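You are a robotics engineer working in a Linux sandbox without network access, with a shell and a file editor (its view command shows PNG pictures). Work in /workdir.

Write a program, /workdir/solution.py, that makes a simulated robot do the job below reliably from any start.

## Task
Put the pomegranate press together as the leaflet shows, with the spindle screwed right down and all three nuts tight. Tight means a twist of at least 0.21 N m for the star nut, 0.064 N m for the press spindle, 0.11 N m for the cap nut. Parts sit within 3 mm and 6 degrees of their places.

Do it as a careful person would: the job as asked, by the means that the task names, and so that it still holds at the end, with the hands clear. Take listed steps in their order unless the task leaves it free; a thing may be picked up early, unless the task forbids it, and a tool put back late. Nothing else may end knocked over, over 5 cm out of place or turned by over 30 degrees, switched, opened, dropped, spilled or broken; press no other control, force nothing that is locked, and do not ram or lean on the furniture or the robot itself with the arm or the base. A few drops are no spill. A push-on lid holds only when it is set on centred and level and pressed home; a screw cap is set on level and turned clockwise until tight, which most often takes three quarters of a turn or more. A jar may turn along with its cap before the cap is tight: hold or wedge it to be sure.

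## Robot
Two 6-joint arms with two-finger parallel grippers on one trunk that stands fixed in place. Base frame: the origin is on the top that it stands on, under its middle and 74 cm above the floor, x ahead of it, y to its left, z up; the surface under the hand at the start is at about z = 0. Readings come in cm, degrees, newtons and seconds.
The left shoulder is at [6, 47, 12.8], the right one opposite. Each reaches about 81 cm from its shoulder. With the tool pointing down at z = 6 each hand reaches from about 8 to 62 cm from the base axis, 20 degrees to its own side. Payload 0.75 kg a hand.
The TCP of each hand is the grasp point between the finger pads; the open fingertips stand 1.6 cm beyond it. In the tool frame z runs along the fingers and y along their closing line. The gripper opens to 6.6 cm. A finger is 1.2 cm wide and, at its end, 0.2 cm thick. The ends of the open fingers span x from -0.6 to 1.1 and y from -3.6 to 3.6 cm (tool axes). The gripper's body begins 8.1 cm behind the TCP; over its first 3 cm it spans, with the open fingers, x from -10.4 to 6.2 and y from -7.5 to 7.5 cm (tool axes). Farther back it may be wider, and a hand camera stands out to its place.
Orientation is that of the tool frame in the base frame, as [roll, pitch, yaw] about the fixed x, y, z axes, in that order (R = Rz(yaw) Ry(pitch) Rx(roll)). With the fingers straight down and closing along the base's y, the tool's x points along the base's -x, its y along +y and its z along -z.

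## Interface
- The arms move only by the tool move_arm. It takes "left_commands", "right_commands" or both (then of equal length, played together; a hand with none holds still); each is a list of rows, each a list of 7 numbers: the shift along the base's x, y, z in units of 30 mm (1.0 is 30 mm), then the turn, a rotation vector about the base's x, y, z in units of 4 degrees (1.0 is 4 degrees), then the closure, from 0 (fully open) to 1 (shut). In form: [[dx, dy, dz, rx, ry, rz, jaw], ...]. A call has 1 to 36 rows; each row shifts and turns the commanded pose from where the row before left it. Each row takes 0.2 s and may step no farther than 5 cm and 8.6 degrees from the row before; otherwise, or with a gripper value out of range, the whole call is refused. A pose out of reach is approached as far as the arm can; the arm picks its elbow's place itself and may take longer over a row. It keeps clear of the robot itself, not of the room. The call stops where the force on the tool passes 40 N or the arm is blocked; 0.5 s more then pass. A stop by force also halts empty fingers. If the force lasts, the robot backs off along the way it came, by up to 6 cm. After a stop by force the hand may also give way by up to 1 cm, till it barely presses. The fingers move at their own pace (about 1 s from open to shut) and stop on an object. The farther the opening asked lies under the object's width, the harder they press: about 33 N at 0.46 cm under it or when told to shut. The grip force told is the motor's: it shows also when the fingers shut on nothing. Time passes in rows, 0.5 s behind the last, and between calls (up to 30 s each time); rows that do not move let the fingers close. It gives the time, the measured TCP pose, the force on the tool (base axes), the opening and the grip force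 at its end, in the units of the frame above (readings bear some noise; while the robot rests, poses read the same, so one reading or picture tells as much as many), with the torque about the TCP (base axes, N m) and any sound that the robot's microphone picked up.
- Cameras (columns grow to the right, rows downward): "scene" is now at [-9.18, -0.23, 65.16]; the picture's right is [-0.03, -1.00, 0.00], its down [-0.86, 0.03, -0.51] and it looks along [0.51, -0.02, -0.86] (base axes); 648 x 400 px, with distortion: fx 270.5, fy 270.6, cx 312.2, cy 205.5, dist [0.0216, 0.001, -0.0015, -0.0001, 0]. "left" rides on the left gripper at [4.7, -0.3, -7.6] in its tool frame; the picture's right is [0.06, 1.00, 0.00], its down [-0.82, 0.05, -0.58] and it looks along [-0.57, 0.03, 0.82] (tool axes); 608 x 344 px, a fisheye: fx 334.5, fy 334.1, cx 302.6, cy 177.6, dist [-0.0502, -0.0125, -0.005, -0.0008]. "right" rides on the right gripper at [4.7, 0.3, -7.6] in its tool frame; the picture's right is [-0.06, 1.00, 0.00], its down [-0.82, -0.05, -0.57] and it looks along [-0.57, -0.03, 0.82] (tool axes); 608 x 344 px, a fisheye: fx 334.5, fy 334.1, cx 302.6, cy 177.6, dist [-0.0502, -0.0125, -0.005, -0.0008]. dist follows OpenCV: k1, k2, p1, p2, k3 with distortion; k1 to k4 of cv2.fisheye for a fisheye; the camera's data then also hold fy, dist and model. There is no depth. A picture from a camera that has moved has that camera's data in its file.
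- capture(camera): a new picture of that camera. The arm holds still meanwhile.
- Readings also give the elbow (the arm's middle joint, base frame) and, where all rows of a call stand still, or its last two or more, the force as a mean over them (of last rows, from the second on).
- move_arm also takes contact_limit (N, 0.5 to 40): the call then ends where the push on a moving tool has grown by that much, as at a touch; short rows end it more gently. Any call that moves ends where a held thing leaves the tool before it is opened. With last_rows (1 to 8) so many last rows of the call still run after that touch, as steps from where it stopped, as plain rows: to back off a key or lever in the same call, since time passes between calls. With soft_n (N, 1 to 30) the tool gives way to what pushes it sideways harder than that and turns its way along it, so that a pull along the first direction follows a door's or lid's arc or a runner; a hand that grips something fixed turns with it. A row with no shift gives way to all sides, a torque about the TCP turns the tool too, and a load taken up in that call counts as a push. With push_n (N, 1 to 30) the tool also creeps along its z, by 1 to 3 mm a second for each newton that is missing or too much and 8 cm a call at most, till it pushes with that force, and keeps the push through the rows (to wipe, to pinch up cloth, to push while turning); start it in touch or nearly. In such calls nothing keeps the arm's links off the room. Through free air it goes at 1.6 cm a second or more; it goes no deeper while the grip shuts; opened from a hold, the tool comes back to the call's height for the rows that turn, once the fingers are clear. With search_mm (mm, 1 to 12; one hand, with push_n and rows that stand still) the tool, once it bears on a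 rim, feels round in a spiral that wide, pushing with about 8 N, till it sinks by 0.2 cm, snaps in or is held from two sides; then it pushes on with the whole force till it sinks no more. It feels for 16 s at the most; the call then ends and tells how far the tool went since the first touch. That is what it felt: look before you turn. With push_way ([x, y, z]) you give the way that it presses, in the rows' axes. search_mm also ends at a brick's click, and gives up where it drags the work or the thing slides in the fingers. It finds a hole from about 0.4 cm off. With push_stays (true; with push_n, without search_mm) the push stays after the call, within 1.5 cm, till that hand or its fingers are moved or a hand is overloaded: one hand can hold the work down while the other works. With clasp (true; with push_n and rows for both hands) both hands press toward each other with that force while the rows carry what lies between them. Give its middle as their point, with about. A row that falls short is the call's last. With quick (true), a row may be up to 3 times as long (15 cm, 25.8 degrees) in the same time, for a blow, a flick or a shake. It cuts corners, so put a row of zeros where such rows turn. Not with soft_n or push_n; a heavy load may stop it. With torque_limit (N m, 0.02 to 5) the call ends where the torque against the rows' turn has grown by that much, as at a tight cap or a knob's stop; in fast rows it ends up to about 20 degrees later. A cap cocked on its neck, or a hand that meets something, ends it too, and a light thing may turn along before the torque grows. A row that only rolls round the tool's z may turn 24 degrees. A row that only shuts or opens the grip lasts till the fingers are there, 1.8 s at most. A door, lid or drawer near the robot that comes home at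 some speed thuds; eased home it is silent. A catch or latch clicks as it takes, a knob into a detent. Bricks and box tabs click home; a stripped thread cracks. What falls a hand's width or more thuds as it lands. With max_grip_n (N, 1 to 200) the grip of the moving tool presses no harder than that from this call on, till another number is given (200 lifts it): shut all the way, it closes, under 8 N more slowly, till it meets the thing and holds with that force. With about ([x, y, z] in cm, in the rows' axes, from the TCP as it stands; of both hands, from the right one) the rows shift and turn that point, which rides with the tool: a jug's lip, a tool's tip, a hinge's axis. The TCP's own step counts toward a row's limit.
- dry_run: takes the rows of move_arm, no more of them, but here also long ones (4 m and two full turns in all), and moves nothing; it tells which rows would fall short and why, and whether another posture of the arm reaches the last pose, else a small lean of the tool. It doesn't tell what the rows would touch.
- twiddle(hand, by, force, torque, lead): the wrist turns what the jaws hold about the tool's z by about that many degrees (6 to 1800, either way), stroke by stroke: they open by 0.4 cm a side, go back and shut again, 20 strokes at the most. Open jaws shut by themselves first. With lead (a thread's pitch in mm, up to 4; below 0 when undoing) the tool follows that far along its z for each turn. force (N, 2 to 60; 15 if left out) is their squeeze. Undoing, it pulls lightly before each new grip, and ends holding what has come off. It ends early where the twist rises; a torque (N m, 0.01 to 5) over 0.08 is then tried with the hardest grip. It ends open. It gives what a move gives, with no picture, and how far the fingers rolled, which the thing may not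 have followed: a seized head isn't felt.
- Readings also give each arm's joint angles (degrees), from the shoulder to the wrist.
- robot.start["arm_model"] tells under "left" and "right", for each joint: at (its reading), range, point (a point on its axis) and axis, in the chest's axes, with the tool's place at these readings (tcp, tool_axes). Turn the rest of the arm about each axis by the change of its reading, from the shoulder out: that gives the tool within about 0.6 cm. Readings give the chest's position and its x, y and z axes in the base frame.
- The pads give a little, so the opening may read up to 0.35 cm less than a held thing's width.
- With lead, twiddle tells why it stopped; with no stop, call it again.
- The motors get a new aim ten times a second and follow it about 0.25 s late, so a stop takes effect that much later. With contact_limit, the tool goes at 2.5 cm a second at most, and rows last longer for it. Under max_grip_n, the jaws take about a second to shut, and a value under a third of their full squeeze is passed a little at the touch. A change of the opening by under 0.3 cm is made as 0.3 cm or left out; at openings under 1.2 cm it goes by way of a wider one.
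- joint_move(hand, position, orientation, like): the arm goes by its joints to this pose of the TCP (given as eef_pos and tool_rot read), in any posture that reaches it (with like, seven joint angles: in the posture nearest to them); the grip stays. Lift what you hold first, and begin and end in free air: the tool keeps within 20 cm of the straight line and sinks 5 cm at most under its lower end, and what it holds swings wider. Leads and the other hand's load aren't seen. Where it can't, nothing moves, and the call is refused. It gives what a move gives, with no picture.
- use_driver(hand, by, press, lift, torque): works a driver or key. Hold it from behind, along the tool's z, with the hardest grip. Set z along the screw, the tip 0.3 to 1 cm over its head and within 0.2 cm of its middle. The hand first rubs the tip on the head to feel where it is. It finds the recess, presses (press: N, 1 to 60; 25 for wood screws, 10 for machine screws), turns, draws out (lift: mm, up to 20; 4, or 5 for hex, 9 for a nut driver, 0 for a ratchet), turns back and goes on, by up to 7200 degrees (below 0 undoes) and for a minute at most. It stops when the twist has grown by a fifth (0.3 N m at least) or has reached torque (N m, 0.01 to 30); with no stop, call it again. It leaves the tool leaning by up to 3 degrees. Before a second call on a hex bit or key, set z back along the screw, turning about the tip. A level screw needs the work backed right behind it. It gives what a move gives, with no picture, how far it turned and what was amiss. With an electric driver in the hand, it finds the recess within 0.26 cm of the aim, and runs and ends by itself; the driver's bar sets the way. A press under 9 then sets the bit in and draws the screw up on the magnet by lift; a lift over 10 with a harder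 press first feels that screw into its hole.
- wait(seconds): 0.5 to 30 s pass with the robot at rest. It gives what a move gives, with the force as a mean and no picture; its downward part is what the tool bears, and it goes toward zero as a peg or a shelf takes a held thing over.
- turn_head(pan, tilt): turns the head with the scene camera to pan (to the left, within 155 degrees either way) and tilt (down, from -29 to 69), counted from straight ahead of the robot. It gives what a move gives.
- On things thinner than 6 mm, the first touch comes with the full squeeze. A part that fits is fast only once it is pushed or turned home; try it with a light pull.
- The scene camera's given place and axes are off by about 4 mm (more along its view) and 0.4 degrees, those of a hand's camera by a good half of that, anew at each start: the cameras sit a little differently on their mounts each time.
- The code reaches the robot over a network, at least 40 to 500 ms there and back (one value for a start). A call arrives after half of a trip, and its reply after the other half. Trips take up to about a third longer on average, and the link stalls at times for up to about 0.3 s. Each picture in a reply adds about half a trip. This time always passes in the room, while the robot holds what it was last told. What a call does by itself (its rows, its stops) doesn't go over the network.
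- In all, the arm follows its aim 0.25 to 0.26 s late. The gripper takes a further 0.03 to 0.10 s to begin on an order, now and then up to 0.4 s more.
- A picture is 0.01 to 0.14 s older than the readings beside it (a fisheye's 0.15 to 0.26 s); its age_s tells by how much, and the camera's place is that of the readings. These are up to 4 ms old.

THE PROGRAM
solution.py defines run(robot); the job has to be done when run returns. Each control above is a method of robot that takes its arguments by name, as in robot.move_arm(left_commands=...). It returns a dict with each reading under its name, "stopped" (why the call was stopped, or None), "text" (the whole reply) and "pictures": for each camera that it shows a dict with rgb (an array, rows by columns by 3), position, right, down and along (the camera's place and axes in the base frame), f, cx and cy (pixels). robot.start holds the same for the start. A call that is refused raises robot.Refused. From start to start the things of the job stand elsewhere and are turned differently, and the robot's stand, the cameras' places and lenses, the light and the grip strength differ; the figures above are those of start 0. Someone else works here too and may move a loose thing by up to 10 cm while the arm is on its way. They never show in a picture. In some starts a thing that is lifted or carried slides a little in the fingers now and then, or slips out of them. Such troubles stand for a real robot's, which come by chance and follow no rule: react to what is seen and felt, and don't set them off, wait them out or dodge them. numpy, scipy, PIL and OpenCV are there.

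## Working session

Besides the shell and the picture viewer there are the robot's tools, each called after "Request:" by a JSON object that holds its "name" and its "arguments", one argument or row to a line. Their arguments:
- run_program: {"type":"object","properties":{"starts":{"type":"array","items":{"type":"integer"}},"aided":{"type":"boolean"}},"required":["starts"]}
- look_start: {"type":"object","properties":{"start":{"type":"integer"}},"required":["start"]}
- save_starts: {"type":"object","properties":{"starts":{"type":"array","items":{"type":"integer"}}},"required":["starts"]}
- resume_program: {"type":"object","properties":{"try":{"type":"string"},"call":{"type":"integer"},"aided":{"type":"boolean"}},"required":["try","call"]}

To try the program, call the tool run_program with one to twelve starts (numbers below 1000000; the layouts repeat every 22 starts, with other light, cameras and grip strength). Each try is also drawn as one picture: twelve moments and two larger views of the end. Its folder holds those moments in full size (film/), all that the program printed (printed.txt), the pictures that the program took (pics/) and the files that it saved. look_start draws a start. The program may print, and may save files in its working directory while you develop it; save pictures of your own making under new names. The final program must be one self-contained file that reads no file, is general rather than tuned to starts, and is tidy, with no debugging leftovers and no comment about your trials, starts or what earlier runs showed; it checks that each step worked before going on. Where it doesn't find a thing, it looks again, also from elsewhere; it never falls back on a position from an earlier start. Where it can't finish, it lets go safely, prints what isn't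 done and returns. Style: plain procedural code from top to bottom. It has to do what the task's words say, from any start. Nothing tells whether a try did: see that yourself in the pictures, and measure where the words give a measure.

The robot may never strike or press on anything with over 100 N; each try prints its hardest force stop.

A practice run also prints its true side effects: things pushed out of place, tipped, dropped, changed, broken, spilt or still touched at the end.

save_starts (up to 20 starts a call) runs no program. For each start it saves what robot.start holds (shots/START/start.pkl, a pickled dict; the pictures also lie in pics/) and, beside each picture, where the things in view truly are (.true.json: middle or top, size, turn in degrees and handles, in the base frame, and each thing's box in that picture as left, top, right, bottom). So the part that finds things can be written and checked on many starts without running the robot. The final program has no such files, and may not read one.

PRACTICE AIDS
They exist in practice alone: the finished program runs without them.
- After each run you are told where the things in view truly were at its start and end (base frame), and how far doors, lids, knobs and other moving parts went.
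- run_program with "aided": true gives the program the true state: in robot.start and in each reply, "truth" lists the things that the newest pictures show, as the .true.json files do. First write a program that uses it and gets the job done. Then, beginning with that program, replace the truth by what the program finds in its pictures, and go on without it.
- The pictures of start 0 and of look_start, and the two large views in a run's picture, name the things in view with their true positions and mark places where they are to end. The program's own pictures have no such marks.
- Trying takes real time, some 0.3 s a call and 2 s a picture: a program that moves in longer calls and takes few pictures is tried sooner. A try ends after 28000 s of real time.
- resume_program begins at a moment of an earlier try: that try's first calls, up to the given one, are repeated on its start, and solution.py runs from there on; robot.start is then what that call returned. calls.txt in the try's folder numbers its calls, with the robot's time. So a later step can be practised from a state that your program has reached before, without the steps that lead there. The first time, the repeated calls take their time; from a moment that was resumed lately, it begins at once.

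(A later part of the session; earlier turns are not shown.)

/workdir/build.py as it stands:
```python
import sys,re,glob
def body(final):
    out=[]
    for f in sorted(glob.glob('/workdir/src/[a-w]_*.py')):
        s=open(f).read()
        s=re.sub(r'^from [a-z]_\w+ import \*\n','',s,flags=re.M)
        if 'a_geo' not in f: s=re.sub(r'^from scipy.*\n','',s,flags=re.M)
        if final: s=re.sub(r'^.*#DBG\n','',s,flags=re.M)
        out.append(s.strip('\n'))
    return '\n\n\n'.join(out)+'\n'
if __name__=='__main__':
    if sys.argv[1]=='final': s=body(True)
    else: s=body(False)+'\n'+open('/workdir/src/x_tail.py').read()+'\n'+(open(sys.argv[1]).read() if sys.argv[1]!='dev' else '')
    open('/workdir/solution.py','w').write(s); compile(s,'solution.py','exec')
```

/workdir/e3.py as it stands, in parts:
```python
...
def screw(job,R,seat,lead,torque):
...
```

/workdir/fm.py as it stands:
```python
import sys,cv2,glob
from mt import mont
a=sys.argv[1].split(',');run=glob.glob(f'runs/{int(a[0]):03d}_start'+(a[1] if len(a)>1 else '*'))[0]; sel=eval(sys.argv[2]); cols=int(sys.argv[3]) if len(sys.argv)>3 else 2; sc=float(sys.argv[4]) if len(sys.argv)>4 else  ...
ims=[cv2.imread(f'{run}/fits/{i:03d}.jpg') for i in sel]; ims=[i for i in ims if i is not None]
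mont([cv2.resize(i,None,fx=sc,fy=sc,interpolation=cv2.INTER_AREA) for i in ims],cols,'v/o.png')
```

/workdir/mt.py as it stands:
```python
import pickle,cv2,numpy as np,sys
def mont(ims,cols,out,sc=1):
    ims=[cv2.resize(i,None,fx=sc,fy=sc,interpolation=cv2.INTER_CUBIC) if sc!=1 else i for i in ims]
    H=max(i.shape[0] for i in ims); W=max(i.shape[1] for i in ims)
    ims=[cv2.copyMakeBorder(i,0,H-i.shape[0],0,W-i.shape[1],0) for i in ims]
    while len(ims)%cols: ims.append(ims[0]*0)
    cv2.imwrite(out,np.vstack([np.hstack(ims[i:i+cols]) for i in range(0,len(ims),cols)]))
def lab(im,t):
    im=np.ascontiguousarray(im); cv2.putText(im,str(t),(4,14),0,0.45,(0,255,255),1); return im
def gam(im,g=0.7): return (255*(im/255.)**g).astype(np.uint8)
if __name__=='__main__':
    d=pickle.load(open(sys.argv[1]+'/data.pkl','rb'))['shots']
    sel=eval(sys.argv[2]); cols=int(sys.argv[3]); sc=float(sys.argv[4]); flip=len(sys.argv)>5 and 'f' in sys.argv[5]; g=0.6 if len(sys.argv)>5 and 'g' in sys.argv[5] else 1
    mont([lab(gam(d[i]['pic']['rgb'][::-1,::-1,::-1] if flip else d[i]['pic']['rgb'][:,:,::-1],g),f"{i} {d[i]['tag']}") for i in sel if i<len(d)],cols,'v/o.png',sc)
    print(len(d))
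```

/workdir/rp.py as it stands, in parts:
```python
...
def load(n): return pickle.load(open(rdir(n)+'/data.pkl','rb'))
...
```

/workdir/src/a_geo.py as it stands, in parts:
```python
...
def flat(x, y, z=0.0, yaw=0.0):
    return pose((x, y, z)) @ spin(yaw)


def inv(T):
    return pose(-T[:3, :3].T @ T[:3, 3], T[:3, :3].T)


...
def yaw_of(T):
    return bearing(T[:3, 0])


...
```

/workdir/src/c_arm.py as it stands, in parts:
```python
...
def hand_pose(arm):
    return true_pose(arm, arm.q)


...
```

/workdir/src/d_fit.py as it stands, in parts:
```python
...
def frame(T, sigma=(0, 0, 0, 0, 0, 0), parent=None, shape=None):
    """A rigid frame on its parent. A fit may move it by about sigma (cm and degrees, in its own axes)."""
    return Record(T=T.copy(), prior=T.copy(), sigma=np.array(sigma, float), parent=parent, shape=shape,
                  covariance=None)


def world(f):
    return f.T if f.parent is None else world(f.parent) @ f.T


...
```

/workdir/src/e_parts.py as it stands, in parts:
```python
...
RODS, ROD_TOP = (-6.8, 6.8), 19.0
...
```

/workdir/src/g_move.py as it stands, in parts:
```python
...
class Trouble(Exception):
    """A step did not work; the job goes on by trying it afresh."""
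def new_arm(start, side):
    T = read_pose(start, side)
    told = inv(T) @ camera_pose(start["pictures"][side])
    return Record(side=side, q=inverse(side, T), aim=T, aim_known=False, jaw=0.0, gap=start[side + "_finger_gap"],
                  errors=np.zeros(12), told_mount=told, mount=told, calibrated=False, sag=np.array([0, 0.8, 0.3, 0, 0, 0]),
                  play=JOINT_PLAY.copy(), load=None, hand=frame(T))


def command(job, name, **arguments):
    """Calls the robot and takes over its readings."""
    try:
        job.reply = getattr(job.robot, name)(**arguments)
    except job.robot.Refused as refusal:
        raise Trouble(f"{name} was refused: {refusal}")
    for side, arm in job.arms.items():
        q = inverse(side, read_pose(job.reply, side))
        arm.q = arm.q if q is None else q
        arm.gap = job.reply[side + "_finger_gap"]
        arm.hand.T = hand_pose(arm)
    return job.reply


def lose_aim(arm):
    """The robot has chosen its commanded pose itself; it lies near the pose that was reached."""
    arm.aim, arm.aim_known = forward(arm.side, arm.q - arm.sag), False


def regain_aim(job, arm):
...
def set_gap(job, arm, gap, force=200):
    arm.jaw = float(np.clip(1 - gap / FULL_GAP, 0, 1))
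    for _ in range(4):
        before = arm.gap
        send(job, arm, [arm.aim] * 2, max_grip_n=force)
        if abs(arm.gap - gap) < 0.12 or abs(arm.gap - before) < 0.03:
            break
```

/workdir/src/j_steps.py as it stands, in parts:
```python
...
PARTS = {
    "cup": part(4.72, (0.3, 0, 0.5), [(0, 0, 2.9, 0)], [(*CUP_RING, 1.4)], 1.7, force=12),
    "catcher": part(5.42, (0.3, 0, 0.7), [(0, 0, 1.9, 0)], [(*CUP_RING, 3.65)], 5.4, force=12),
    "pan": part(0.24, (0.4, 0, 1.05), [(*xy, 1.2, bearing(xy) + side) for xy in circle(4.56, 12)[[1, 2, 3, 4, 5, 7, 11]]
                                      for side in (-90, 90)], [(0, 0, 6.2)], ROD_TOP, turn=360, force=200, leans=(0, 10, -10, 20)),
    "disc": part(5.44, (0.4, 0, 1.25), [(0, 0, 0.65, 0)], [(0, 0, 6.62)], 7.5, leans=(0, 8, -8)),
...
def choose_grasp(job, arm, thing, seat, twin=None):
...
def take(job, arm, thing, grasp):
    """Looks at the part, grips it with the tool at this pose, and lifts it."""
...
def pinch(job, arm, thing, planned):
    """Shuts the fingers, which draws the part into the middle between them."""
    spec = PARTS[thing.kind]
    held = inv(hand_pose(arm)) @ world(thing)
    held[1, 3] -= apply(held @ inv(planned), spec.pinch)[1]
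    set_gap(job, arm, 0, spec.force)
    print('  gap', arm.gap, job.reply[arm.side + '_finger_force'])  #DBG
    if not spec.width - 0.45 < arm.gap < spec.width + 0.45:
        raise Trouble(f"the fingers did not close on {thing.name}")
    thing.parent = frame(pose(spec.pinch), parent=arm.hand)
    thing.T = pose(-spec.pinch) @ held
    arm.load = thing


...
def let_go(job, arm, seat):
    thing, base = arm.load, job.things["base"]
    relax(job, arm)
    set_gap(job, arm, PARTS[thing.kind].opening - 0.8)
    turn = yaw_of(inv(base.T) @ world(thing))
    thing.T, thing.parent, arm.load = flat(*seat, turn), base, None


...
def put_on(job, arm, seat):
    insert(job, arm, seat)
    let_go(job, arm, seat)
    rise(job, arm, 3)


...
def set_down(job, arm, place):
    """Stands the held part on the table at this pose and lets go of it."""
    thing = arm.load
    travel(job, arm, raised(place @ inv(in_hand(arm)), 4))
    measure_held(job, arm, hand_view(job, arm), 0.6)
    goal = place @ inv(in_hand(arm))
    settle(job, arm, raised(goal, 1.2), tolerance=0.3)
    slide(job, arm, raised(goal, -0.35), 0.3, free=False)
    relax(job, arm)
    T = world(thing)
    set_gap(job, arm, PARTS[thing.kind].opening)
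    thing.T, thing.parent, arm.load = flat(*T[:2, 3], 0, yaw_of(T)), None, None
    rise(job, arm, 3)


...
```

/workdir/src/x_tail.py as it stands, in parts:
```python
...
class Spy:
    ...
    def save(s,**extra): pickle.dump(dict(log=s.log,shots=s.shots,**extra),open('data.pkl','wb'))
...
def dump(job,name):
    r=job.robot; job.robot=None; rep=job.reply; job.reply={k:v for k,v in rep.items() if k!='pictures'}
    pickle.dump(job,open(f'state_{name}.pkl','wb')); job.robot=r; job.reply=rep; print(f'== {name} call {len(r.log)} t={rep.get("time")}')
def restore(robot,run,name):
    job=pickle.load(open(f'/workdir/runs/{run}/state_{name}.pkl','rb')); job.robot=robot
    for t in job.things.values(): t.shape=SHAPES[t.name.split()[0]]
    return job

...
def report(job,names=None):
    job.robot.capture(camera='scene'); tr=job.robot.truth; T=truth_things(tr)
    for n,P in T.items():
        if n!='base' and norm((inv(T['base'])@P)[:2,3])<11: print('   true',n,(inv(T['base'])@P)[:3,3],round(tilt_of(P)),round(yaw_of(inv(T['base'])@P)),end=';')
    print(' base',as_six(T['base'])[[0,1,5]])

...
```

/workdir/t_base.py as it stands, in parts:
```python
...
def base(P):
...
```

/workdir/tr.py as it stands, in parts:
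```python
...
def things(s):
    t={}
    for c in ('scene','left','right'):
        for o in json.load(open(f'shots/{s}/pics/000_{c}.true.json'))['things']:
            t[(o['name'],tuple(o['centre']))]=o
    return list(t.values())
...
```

```bash
cd /workdir && cat runs/016_start17/printed.txt | head -70 | cut -c1-170; ls runs/016_start17/fits | tail -1
```

```text
  calibrated right [0.53 1.1  1.6  1.23 3.01 0.67 1.65] [-0.   -0.39  0.33 -0.26  0.48  0.64 -0.33 -0.18 -0.17 -0.03 -0.07 -0.16]
== cal call 32 t=93.9
tube 1 1.614218122029187
  at grasp 0.34 [ 0.16 -0.08 -0.01] [ 0.01 -0.02 -0.05 -0.11  0.64 -0.01]
  gap 1.51 33.3
  hover 0.38 0.4 [ 0.29 -0.03  0.42 -0.02 -0.09 -0.02]
  entry 0.39 0.43 [ 0.3  -0.02  0.42  0.01 -0.02 -0.04] [ 0.01  0.01  0.    0.01 -0.11  0.04]
  est-true (mid) [0.08 0.05 0.1 ] tilt 0.2 0.0 yaw -0.0
   wiggled -1.06
   down 11.48 0 11.33 [-0.12 -0.1 ] [6.8, 9.5, 4.8]
   down 9.88 0 9.83 [-0.06 -0.08] [7.7, 9.7, 3.5]
   down 8.28 0 8.21 [-0.06 -0.17] [6.4, 8.7, 2.8]
   down 6.68 0 6.74 [-0.08 -0.16] [5.8, 7.8, 2.4]
   down 5.08 0 5.29 [-0.03 -0.17] [4.5, 7.5, 2.8]
   down 3.48 0 3.64 [-0.04 -0.19] [2.0, 4.3, 2.5]
   down 1.88 0 1.99 [-0.04 -0.18] [0.0, 1.3, 3.4]
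   down -0.3 0 -0.19 [-0.05 -0.21] [-1.8, -0.5, 4.7]
== tube 1 call 63 t=167.6
tube 2 2.3697431220351044
  at grasp 0.22 [ 0.    0.05 -0.06] [-0.07  0.04  0.04 -0.52 -0.09  0.18]
  gap 1.49 32.6
  hover 0.34 0.43 [ 0.32 -0.01  0.42 -0.09 -1.17 -0.01]
  entry 0.29 0.4 [ 0.35 -0.02  0.39 -0.25 -1.31 -0.  ] [-0.03 -0.02  0.04  0.14  0.18 -0.08]
  est-true (mid) [0.02 0.06 0.05] tilt 0.4 0.0 yaw 9.1
   wiggled -0.64
   down 11.48 0 11.48 [0.07 0.06] [4.0, 4.3, 2.1]
   down 9.88 0 9.64 [0.14 0.02] [5.9, 5.2, 1.5]
   down 8.28 0 8.46 [0.11 0.05] [2.1, 1.2, 3.1]
   down 6.68 0 6.64 [0.14 0.09] [0.1, 1.4, 3.5]
   down 5.08 0 5.22 [0.11 0.09] [-1.4, -1.9, 3.8]
   down 3.48 0 3.57 [0.11 0.03] [-0.2, 0.3, 2.4]
   down 1.88 0 1.93 [0.09 0.04] [-0.2, -0.2, 2.9]
   down -0.3 0 -0.17 [ 0.15 -0.03] [0.5, 0.4, 2.8]
== tube 2 call 94 t=242.6
bar 2.49712738162853
  at grasp 0.49 [-0.03  0.    0.03] [-0.04 -0.18 -0.1   0.51  0.04 -0.15]
  gap 3.17 33.0
  hover 0.54 0.45 [ 0.28 -0.01  0.7   0.05  0.13  0.01]
  entry 0.52 0.42 [ 0.28 -0.01  0.71  0.07  0.02 -0.  ] [-0.05  0.    0.01 -0.02  0.11 -0.04]
  est-true (mid) [-0.03  0.09  0.08] tilt 0.2 0.0 yaw 0.1
   wiggled -0.55
   down 2.38 0 2.37 [0.08 0.  ] [6.9, 6.1, 1.0]
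   down 0.78 0 0.81 [0.05 0.05] [1.5, 1.0, 1.1]
   down -0.3 0 -0.19 [0.03 0.03] [1.6, 0.1, 4.1]
== bar call 121 t=311.5
washer 1 1.0095607106026907
  at grasp 0.45 [-0.14  0.1  -0.21] [ 0.02  0.07  0.22  0.1  -0.07 -0.37]
  gap 1.43 33.1
  hover 0.42 0.23 [ 0.47 -0.01  1.31  0.2  -0.14 -0.28]
  entry 0.44 0.29 [ 0.45 -0.02  1.36  0.25 -0.26 -0.35] [ 0.08 -0.04  0.12 -0.12  0.16 -0.13]
  est-true (mid) [-0.36  0.18  0.28] tilt 0.2 1.0 yaw 1.3
   wiggled 0.23
   down 0.2 0 1.14 [ 0.04 -0.27] [1.3, 0.1, 12.8]
   down 0.2 0.2 1.14 [ 0.04 -0.26] [1.6, 2.4, 11.7]
   down 0.2 0.35 1.12 [ 0.04 -0.25] [1.5, 2.4, 11.4]
   down 0.2 0.55 1.1 [ 0.16 -0.26] [0.1, 2.7, 10.2]
147 move_arm STOP stopped in row 7 (right hand): the held thing left the tool; the commanded pose is now the measured one | 
  hover 0.0 0.3 [ 0.45 -0.02  1.36  0.25 -0.26 -0.35]
  entry 0.0 0.32 [ 0.45 -0.02  1.36  0.25 -0.26 -0.35] [-0.39  0.03  0.06  0.1  -0.01  0.09]
  est-true (mid) [-2.86  1.12  2.6 ] tilt 0.5 180.0 yaw 223.7
   wiggled 0.76
159 move_arm STOP stopped in row 7 (right hand): the force on the tool passed its limit at 41 N (the readings are from after the stop); the commanded pose is now the meas
   down 0.2 0 2.3 [-0.   -0.04] [3.5, 3.9, 3.2]
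   down 0.2 0.2 2.29 [-0.07 -0.14] [1.8, 0.4, 20.4]
   down 0.2 0.35 2.3 [-0.09 -0.2 ] [-2.0, -2.7, 10.6]
   down 0.2 0.55 1.6 [-0.23 -0.5 ] [3.1, 4.4, 11.8]
  hover 0.0 0.3 [ 0.45 -0.02  1.36  0.25 -0.26 -0.35]
  entry 0.0 0.31 [ 0.45 -0.02  1.36  0.25 -0.26 -0.35] [-0.05 -0.01  0.04  0.08  0.02  0.22]
  est-true (mid) [-3.17  1.45  2.69] tilt 0.7 180.0 yaw 224.5
174 move_arm STOP stopped in row 4 (right hand): the force on the tool passed its limit at 40 N (the readings are from after the stop); the commanded pose is now the meas
026.jpg
```

```bash
cd /workdir && python fm.py 16 'range(15,23)' 2 1.0
```

```text
(no output)
```

View /workdir/v/o.png

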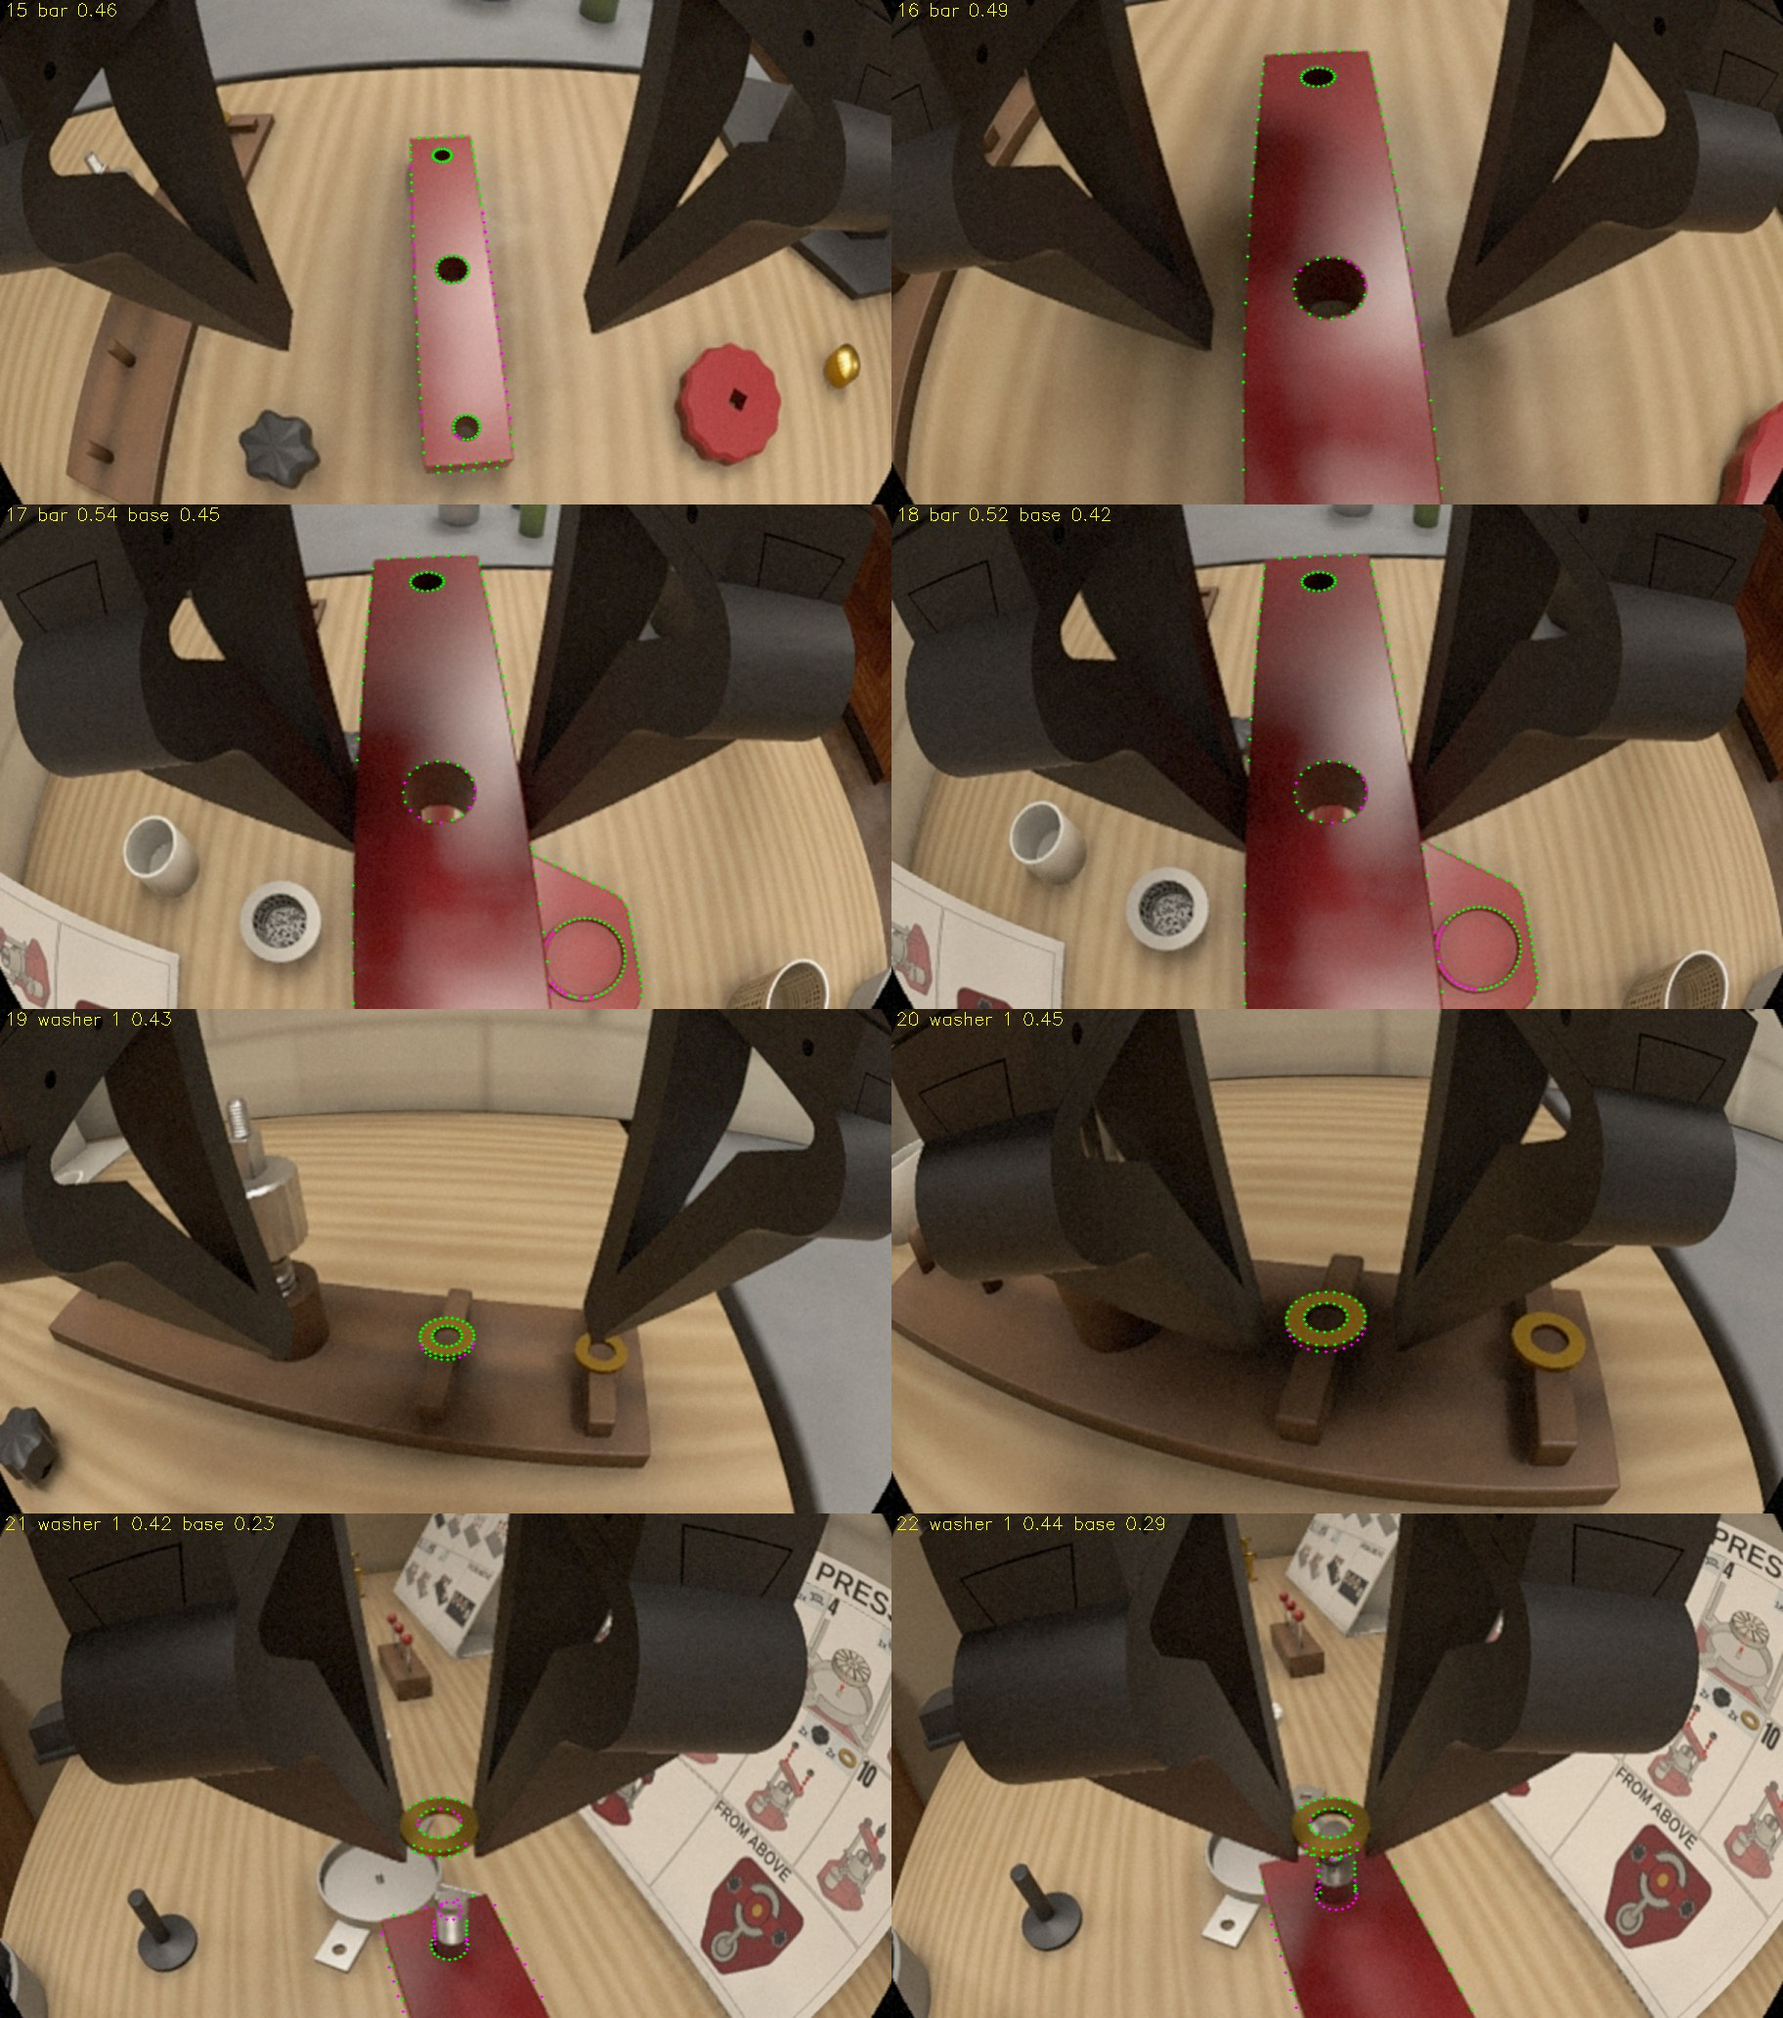

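```bash
cd /workdir && python - <<'E'
def edit(f,*pairs):
    s=open(f).read()
    for a,b in pairs:
        assert a in s,a
        s=s.replace(a,b)
    open(f,'w').write(s)
open('ed.py','w').write('''def edit(f,*pairs):
    s=open(f).read()
    for a,b in pairs:
        assert a in s,a
        s=s.replace(a,b)
    open(f,'w').write(s)
''')
edit('src/g_move.py',("""        arm.hand.T = hand_pose(arm)
    return job.reply
""","""        arm.hand.T = hand_pose(arm)
    for arm in job.arms.values():
        if arm.load is not None and (arm.gap < 0.5 * arm.load_gap or "left the tool" in (job.reply["stopped"] or "")):
            thing, arm.load = arm.load, None
            thing.T, thing.parent, thing.seen = flat(*world(thing)[:2, 3]), None, False
            lose_aim(arm)
            raise Trouble(f"{thing.name} slipped out of the fingers")
    return job.reply
"""),("load=None, hand=frame(T))","load=None, load_gap=0.0, hand=frame(T))"))
edit('src/j_steps.py',("    arm.load = thing\n","    arm.load, arm.load_gap = thing, arm.gap\n"),
("""    set_gap(job, arm, PARTS[thing.kind].opening - 0.8)
    turn = yaw_of(inv(base.T) @ world(thing))
    thing.T, thing.parent, arm.load = flat(*seat, turn), base, None
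""","""    turn, step = yaw_of(inv(base.T) @ world(thing)), PARTS[thing.kind].turn
    thing.T, thing.parent, arm.load = flat(*seat, turn if step == 15 else round(turn / step) * step), base, None
    set_gap(job, arm, PARTS[thing.kind].opening - 0.8)
"""),
("""    set_gap(job, arm, PARTS[thing.kind].opening)
    thing.T, thing.parent, arm.load = flat(*T[:2, 3], 0, yaw_of(T)), None, None
""","""    thing.T, thing.parent, arm.load = flat(*T[:2, 3], 0, yaw_of(T)), None, None
    set_gap(job, arm, PARTS[thing.kind].opening)
"""))
s=open('e3.py').read()
s=s[:s.index('def run')]+'''
for k in ('tube','bar','washer','star','spindle','grip','cap'):
    PARTS[k].seats=[(x,y,z-.42) for x,y,z in PARTS[k].seats]
    if PARTS[k].entry!=ROD_TOP: PARTS[k].entry-=.42
def run(robot):
    robot=Spy(robot); job=restore(robot,'016_start17','bar'); R=job.arms['right']; L=job.arms['left']
    for n in ('tube 1','tube 2','bar'): job.things[n].T[2,3]-=.42
    try:
        for n,k in (('washer 1',0),('washer 2',1),('star 1',0),('star 2',1),('spindle',0)):
            thing=job.things[n]; seat=PARTS[thing.kind].seats[k]; robot.tag=n
            score,T=choose_grasp(job,R,thing,seat); print(n,score)
            if score<0: break
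            take(job,R,thing,T)
            if thing.kind in('star','spindle'): screw(job,R,seat,1.25 if thing.kind=='star' else 3,.25 if thing.kind=='star' else .08)
            else: put_on(job,R,seat)
            dump(job,n)
        report(job)
    finally: robot.save()
'''
open('e3.py','w').write(s)
E
python build.py e3.py; sed -n '119,123p' runs/016_start17/calls.txt | cut -c1-100
```

```text
119 307.3 s move_arm
120 308.8 s move_arm
121 311.5 s move_arm
122 313.4 s move_arm
123 321.6 s move_arm
```

Request:
{"name": "resume_program", "arguments": {
  "try": "016_start17",
  "call": 121,
  "aided": true
}}

```text
start 17: the program crashed; ended at 590 s after 84 calls; force stops 0; side effects: none; picture: runs/017_start17/film.png
truly, at the start (base frame, cm): press base middle [32.1, -15.0, 9.5], turned -90.0 degrees; juice cup middle [55.1, -22.6, 2.0], turned 33.0 degrees; seed catcher middle [45.5, -18.4, 1.0], turned 102.0 degrees; juice pan middle [36.6, 8.6, 0.8], turned 53.0 degrees; drain disc middle [37.7, 29.1, 0.6], turned 152.0 degrees; press basket middle [14.1, -7.4, 2.8], turned 9.0 degrees; press plunger middle [17.8, 7.1, 2.9], turned -91.0 degrees; spacer tube middle [50.7, -30.2, 5.3], turned -96.0 degrees; spacer tube middle [50.2, -35.2, 5.3], turned -96.0 degrees; crossbar middle [34.8, -39.5, 0.9], turned -88.0 degrees; washer middle [49.0, -46.0, 1.7], turned -96.0 degrees; washer middle [48.6, -50.5, 1.7], turned -96.0 degrees; hand grip middle [22.6, -32.5, 0.6], turned -131.0 degrees; star nut middle [41.7, -31.8, 0.9], turned 79.0 degrees; star nut middle [35.7, -27.8, 0.9], turned 95.0 degrees; press spindle middle [49.6, -40.7, 4.9], turned -96.0 degrees
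truly, at the end (base frame, cm): press base middle [32.0, -14.9, 9.5], turned -90.0 degrees; juice cup middle [55.1, -22.6, 2.0], turned 33.0 degrees; seed catcher middle [45.5, -18.4, 1.0], turned 102.0 degrees; juice pan middle [36.6, 8.6, 0.8], turned 53.0 degrees; drain disc middle [37.7, 29.1, 0.6], turned 152.0 degrees; press basket middle [14.1, -7.4, 2.8], turned 9.0 degrees; press plunger middle [17.8, 7.1, 2.9], turned -91.0 degrees; spacer tube middle [35.5, -8.1, 10.7], turned -45.0 degrees; spacer tube middle [35.3, -21.7, 10.7], turned 21.0 degrees; crossbar middle [35.4, -14.9, 16.2], turned -90.0 degrees; washer middle [35.4, -21.8, 17.2], turned -144.0 degrees; hand grip middle [22.6, -32.5, 0.6], turned -131.0 degrees; star nut middle [35.5, -8.2, 19.2], turned -26.0 degrees; star nut middle [35.7, -27.8, 0.9], turned 95.0 degrees; press spindle middle [49.5, -40.7, 4.9], turned -96.0 degrees; cap nut middle [14.0, -32.7, 0.9], turned -106.0 degrees
ght joints allow a turn about the tool's z of: [280.0, -60.0]
    wiggled -0.31 z 20.68 q6 -113 gap 2.92 F [-5.0, -5.3, 2.7] M [0.06, -0.02, -0.02] None | right joints allow a turn about the tool's z of: [280.0, -60.0]
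    true [('star 1', array([ 0.08,  6.83, 18.38]), 0.0, 150)]
    turned -0.36 z 20.63 q6 6 gap 2.92 F [-2.6, -1.9, 5.5] M [-0.13, 0.2, 0.01] None | right joints allow a turn about the tool's z of: [160.0, -180.0]
    true [('star 1', array([ 0.08,  6.83, 18.28]), 0.0, 31)]
    turned -0.43 z 20.56 q6 126 gap 2.92 F [-2.8, -0.9, -2.2] M [0.0, 0.09, 0.04] None | right joints allow a turn about the tool's z of: [40.0, -300.0]
    true [('star 1', array([ 0.08,  6.83, 18.28]), 0.0, -89)]
    true [('star 1', array([ 0.08,  6.83, 18.28]), 0.0, -89)]
82 twiddle STOP the force on the tool changed by as much as was asked; the commanded pose is now the measured one | time: 587.4
left_eef_pos: [26.82, 53.93, 27.16]
left_tool_rot: [-180.0, 0.7, -162.0]
left_force: [-1.1, 0.1, 0.1]
left_ft_torque: [0.02, 0.0, 0.01]
left_finger_gap: 6.59
left_finger_force: 0.1
left_joint angles: [-18.4, -26.2, 0.0, 107.0, 0.0, 98.5, -0.5]
left_elbow: [-1.5, 44.5, 42.38]
right_eef_po
    twiddle z 21.99 q6 175 gap 6.55 F [-2.3, -2.9, -4.2] M [0.0, -0.11, -0.01] the force on the tool changed by as much as was asked; the commanded pose is now the measured one | stopped: the force on the tool changed by as much as was asked; the commanded pose is now the measured one fingers rolled: 297.0 strokes: 4
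    true [('star 1', array([ 0.08,  6.83, 18.18]), 0.0, -26)]
Traceback (most recent call last):
  File "solution.py", line 1520, in run
    if thing.kind in('star','spindle'): screw(job,R,seat,1.25 if thing.kind=='star' else 3,.25 if thing.kind=='star' else .08)
                                        ~~~~~^^^^^^^^^^^^^^^^^^^^^^^^^^^^^^^^^^^^^^^^^^^^^^^^^^^^^^^^^^^^^^^^^^^^^^^^^^^^^^^^^
  File "solution.py", line 1506, in screw
    set_gap(job,R,spec.opening); rise(job,R,4)
                                 ~~~~^^^^^^^^^
  File "solution.py", line 1215, in rise
    slide(job, arm, goal, 0.6)
    ~~~~~^^^^^^^^^^^^^^^^^^^^^
  File "solution.py", line 904, in slide
    raise Trouble("a straight move is out of reach")
<run_path>.Trouble: a straight move is out of reach
```

```bash
cd /workdir && cat runs/017_start17/printed.txt | head -40 | cut -c1-190; python - <<'E'
from rp import *
D=load(17)
for n,kw,r in D['log'][-8:]:
    print(n,{k:v for k,v in kw.items() if 'comm' not in k},r.get('time'),r.get('right_joint angles'),r.get('right_eef_pos'))
for n,kw,r in D['log']:
    if n=='twiddle': print(r['text']); print([k for k in r])
E
python fm.py 17 'range(0,12)' 3 .7
```

```text
washer 1 1.0095607106026907
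  at grasp 0.46 [0.14 0.01 0.21] [-0.04  0.   -0.25 -0.01  0.26 -0.17]
  gap 1.43 33.0
  hover 0.37 0.38 [ 0.44 -0.01  1.31  0.28 -0.28 -0.42]
  entry 0.38 0.39 [ 0.43 -0.01  1.33  0.33 -0.34 -0.49] [-0.02 -0.04 -0.06 -0.11  0.04  0.05]
  est-true (mid) [-0.07  0.11  0.  ] tilt 0.1 1.0 yaw 0.4
   wiggled -0.59
   down 1.02 0 0.93 [ 0.03 -0.11] [0.8, -1.0, -1.5]
   down 0.2 0 0.47 [ 0.03 -0.1 ] [2.1, 3.3, 4.0]
== washer 1 call 26 t=373.6
washer 2 1.46712738162853
  at grasp 0.41 [-0.    0.   -0.12] [ 0.   -0.    0.09  0.11  0.29 -0.06]
  gap 1.43 32.7
  hover 0.41 0.35 [ 0.48 -0.    1.27  0.03 -0.16  0.  ]
  entry 0.37 0.44 [ 0.45 -0.01  1.31  0.17 -0.35 -0.  ] [ 0.    0.03 -0.04 -0.11  0.27  0.07]
  est-true (mid) [ 0.13  0.14 -0.01] tilt 0.6 1.0 yaw -1.1
   wiggled -0.1
   down 1.02 0 1.63 [-0.11  0.03] [1.9, 0.3, 14.8]
   down 1.02 0.2 1.62 [-0.08  0.02] [0.2, -1.3, 6.8]
   down 1.02 0.35 1.42 [-0.13  0.16] [-0.6, -0.7, 0.9]
   down 0.2 0 0.4 [-0.11  0.16] [0.0, -2.9, 12.2]
== washer 2 call 51 t=445.0
star 1 2.389508091941938
  at grasp 0.44 [-0.13  0.12 -0.12] [-0.16  0.14  0.02 -0.14 -0.53 -0.27]
  gap 2.92 18.6
  hover 0.51 0.39 [ 0.07 -0.    0.9   0.39  0.6   0.52]
  entry 0.51 0.37 [ 0.06 -0.    0.91  0.49  0.56  0.43] [-0.02 -0.03  0.   -0.11  0.03  0.02]
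  est-true (mid) [-0.03  0.18  0.21] tilt 0.3 1.0 yaw -0.1
    wiggled -0.28 z 20.71 q6 -113 gap 2.92 F [2.9, 2.5, 3.6] M [-0.22, 0.14, 0.0] None | right joints allow a turn about the tool's z of: [280.0, -60.0]
    wiggled -0.31 z 20.68 q6 -113 gap 2.92 F [-5.0, -5.3, 2.7] M [0.06, -0.02, -0.02] None | right joints allow a turn about the tool's z of: [280.0, -60.0]
    true [('star 1', array([ 0.08,  6.83, 18.38]), 0.0, 150)]
    turned -0.36 z 20.63 q6 6 gap 2.92 F [-2.6, -1.9, 5.5] M [-0.13, 0.2, 0.01] None | right joints allow a turn about the tool's z of: [160.0, -180.0]
    true [('star 1', array([ 0.08,  6.83, 18.28]), 0.0, 31)]
    turned -0.43 z 20.56 q6 126 gap 2.92 F [-2.8, -0.9, -2.2] M [0.0, 0.09, 0.04] None | right joints allow a turn about the tool's z of: [40.0, -300.0]
    true [('star 1', array([ 0.08,  6.83, 18.28]), 0.0, -89)]
    true [('star 1', array([ 0.08,  6.83, 18.28]), 0.0, -89)]
82 twiddle STOP the force on the tool changed by as much as was asked; the commanded pose is now the measured one | time: 587.4
left_eef_pos: [26.82, 53.93, 27.16]
left_tool_rot: [-180.0, 0.7, -162.0]
left_force: [-1.1, 0.1, 0.1]
move_arm {} 514.6 [53.0, 27.2, 0.0, 55.9, 0.8, 96.6, 126.4] [35.22, -7.8, 20.4]
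move_arm {} 515.7 [53.0, 27.2, 0.0, 55.9, 0.8, 96.6, 126.4] [35.22, -7.8, 20.4]
move_arm {'max_grip_n': 200} 518.0 [53.0, 27.2, 0.0, 55.9, 0.8, 96.6, 126.4] [35.22, -7.8, 20.39]
move_arm {} 522.7 [53.0, 27.2, 0.0, 56.3, 0.8, 96.2, -25.1] [35.22, -7.74, 20.24]
capture {'camera': 'right'} None None None
twiddle {'hand': 'right', 'by': 720, 'force': 15, 'torque': 0.25, 'lead': 1.25} 587.4 [52.5, 30.4, 0.0, 48.0, 1.5, 103.4, 175.2] [35.47, -7.74, 21.81]
capture {'camera': 'right'} None None None
move_arm {'max_grip_n': 200} 589.5 [52.5, 30.3, 0.0, 48.6, 1.5, 102.7, 175.1] [35.54, -7.68, 21.47]
time: 587.4
left_eef_pos: [26.82, 53.93, 27.16]
left_tool_rot: [-180.0, 0.7, -162.0]
left_force: [-1.1, 0.1, 0.1]
left_ft_torque: [0.02, 0.0, 0.01]
left_finger_gap: 6.59
left_finger_force: 0.1
left_joint angles: [-18.4, -26.2, 0.0, 107.0, 0.0, 98.5, -0.5]
left_elbow: [-1.5, 44.5, 42.38]
right_eef_pos: [35.47, -7.74, 21.81]
right_tool_rot: [-178.4, 1.6, 57.6]
right_force: [-2.3, -2.9, -4.2]
right_ft_torque: [0.0, -0.11, -0.01]
right_finger_gap: 6.55
right_finger_force: 0.1
right_joint angles: [52.5, 30.4, 0.0, 48.0, 1.5, 103.4, 175.2]
right_elbow: [18.41, -30.89, 35.69]
chest position: [-0.0, -0.02, 12.8]
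chest axes: [[1.0, 0.0, 0.0], [0.0, 1.0, 0.0], [0.0, 0.0, 1.0]]
head pan, tilt: [-17.1, 52.3]
stopped: the force on the tool changed by as much as was asked; the commanded pose is now the measured one
fingers rolled: 297.0
strokes: 4
['stopped', 'text', 'time', 'left_eef_pos', 'left_tool_rot', 'left_force', 'left_ft_torque', 'left_finger_gap', 'left_finger_force', 'left_joint angles', 'left_elbow', 'right_eef_pos', 'right_tool_rot', 'right_force', 'right_ft_torque', 'right_finger_gap', 'right_finger_force', 'right_joint angles', 'right_elbow', 'chest position', 'chest axes', 'head pan, tilt', 'fingers rolled', 'strokes', 'truth']
```

View /workdir/v/o.png

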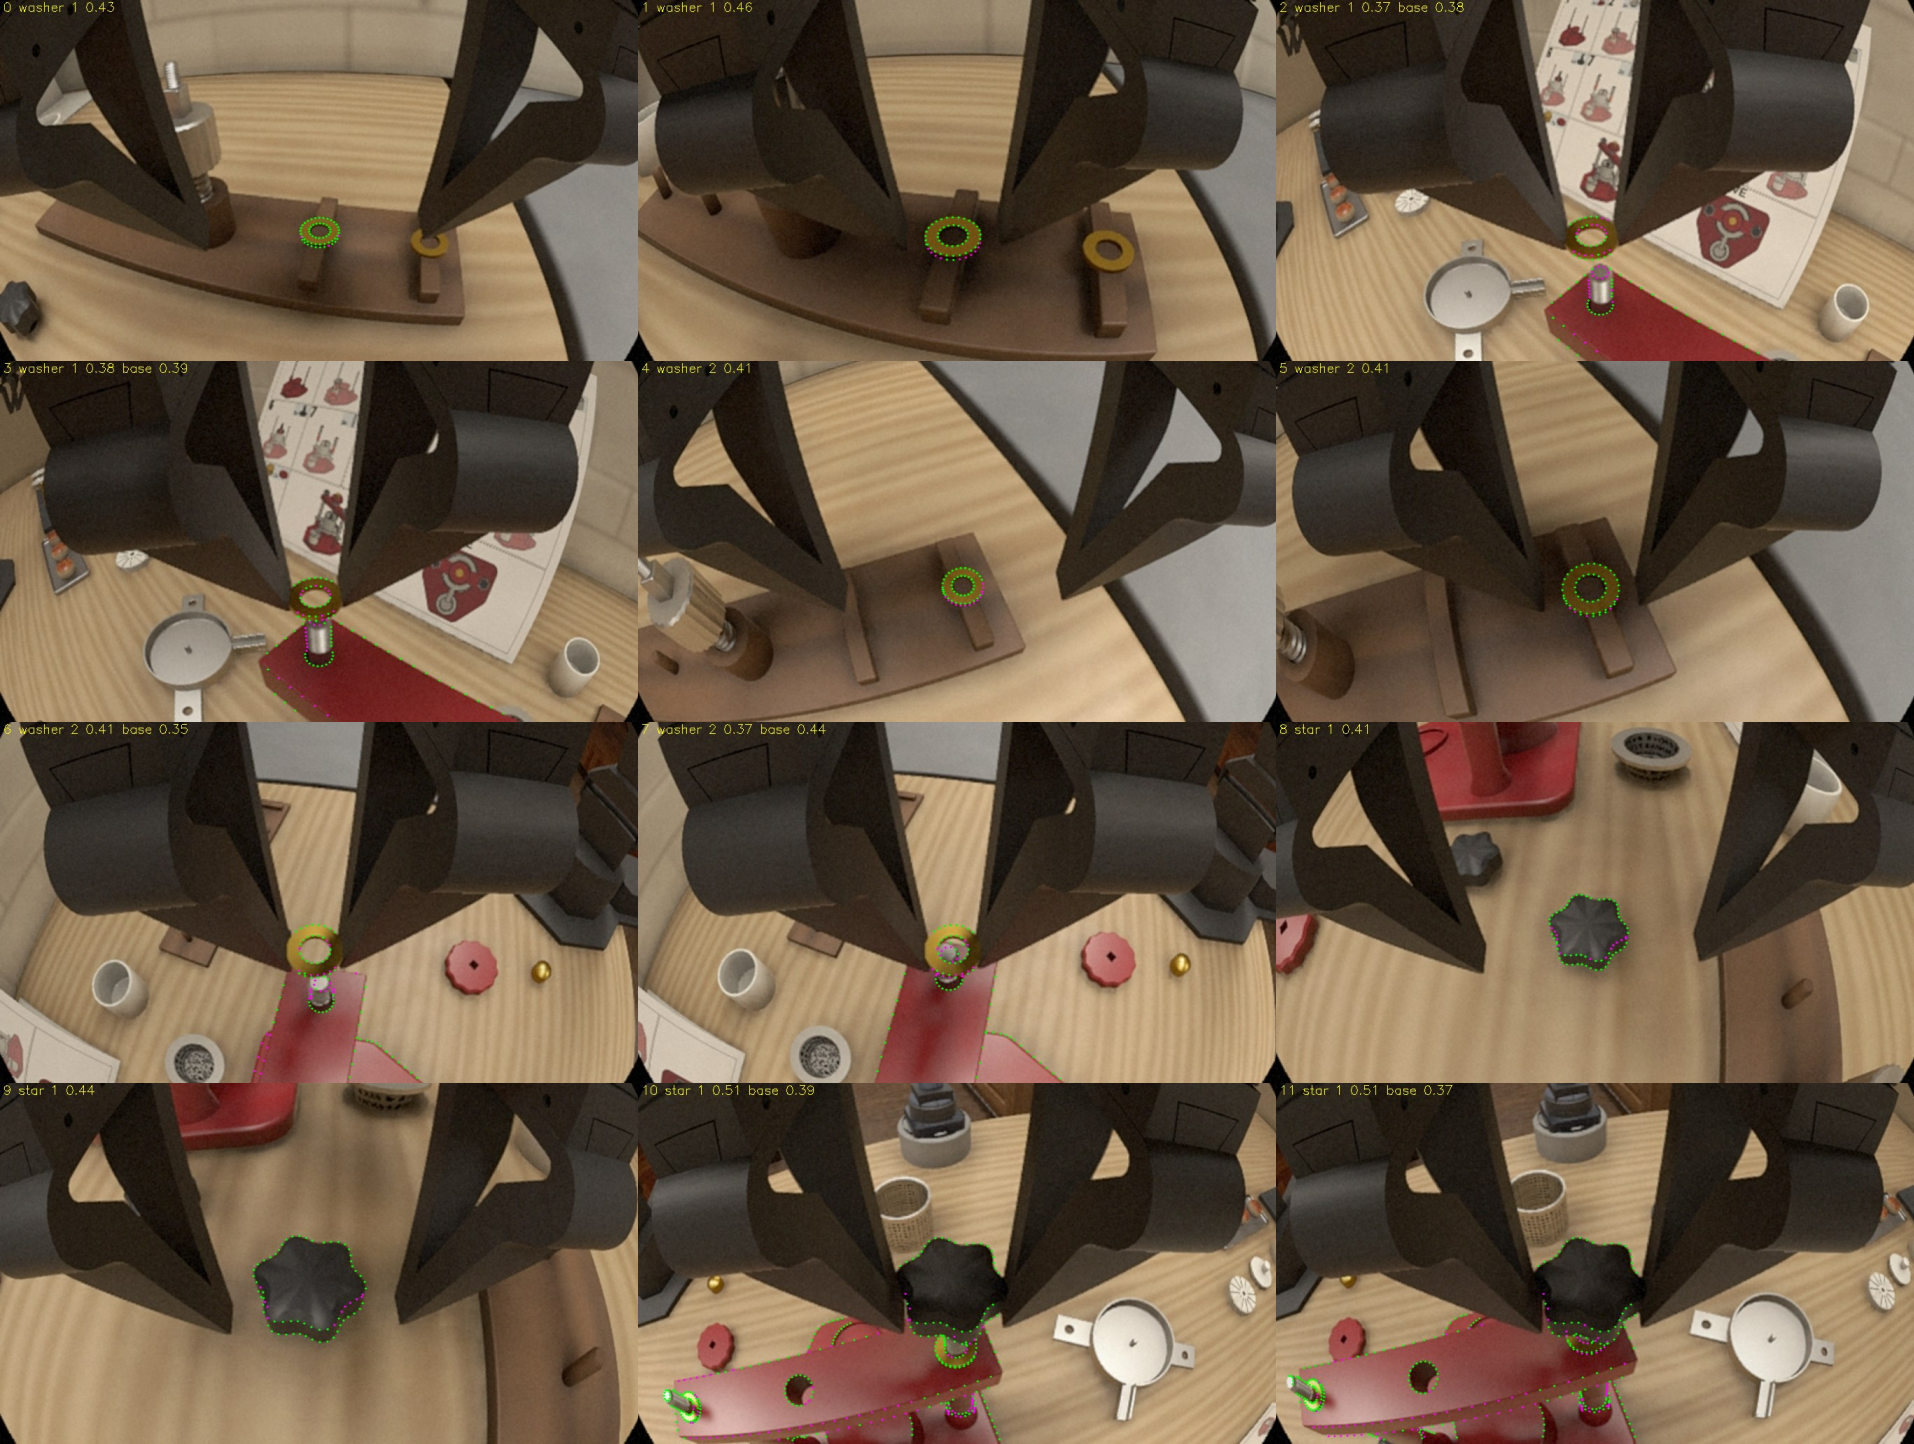

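```bash
cd /workdir && for r in runs/015_* runs/016* runs/017*; do echo $r $(tail -1 $r/calls.txt) $(stat -c '%y' $r/fits/000.jpg $r/data.pkl $r/film.png | cut -c12-19); done; ls -la --time-style=full-iso runs/017_start17/ | cut -c30-; ls --time-style=full-iso -l runs/017_start17/fits | cut -c30- | tail -4; python - <<'E'
from rp import *
D=load(16)
import collections
t=0; rows=0
for n,kw,r in D['log'][:121]:
    if n=='move_arm': rows+=len(kw.get('right_commands') or kw.get('left_commands'))
print(rows*.2,collections.Counter(n for n,_,_ in D['log'][:121]))
last=0
out=[]
for n,kw,r in D['log'][32:63]:
    if 'time' in r: out.append((n[:4],len(kw.get('right_commands',[])),round(r['time']-last,1))); last=r['time']
    else: out.append(n)
print(out)
E
```

```text
runs/015_start14 154 384.9 s capture 18:41:04 18:45:25 00:00:00
runs/015_start17 143 371.5 s capture 18:41:04 18:46:02 00:00:00
runs/015_start4 238 531.3 s capture 18:41:02 18:48:26 00:00:00
runs/016_start17 179 493.8 s move_arm 18:59:45 19:07:55 00:00:00
runs/017_start17 205 589.5 s move_arm 19:14:46 19:21:04 00:00:00

 4096 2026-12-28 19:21:25.964998587 +0000 .
 4096 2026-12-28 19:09:55.097028101 +0000 ..
 4122 1970-01-01 00:00:00.000000000 +0000 calls.txt
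50069 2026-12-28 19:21:04.468999505 +0000 data.pkl
 4096 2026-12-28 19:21:25.952998587 +0000 film
58438 1970-01-01 00:00:00.000000000 +0000 film.png
 4096 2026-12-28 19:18:36.393005831 +0000 fits
 4096 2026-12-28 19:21:03.372592975 +0000 pics
 3962 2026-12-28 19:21:04.468999505 +0000 printed.txt
70198 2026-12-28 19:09:55.102780593 +0000 solution.py
99817 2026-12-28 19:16:02.349237286 +0000 state_washer 1.pkl
00144 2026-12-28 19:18:01.889888862 +0000 state_washer 2.pkl
5 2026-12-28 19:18:11.298988293 +0000 008.jpg
6 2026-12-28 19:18:16.707888984 +0000 009.jpg
8 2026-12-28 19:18:32.315975606 +0000 010.jpg
0 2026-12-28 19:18:36.480552589 +0000 011.jpg
200.8 Counter({'move_arm': 97, 'capture': 22, 'joint_move': 2})
[('move', 2, 96.4), ('move', 25, 6.0), 'capture', ('move', 2, 2.3), ('move', 10, 2.9), ('move', 11, 3.1), ('move', 5, 1.9), 'capture', ('move', 2, 2.3), ('move', 2, 1.2), ('move', 10, 2.9), ('move', 6, 2.1), ('move', 21, 5.2), 'capture', ('move', 7, 3.0), 'capture', ('move', 5, 2.4), ('move', 5, 2.0), ('move', 5, 1.9), ('move', 35, 7.8), ('move', 4, 1.7), ('move', 7, 2.3), ('move', 7, 2.3), ('move', 7, 2.3), ('move', 8, 2.5), ('move', 8, 2.5), ('move', 8, 2.5), ('move', 9, 2.7), ('move', 1, 1.1), ('move', 2, 1.5), ('move', 9, 2.8)]
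```

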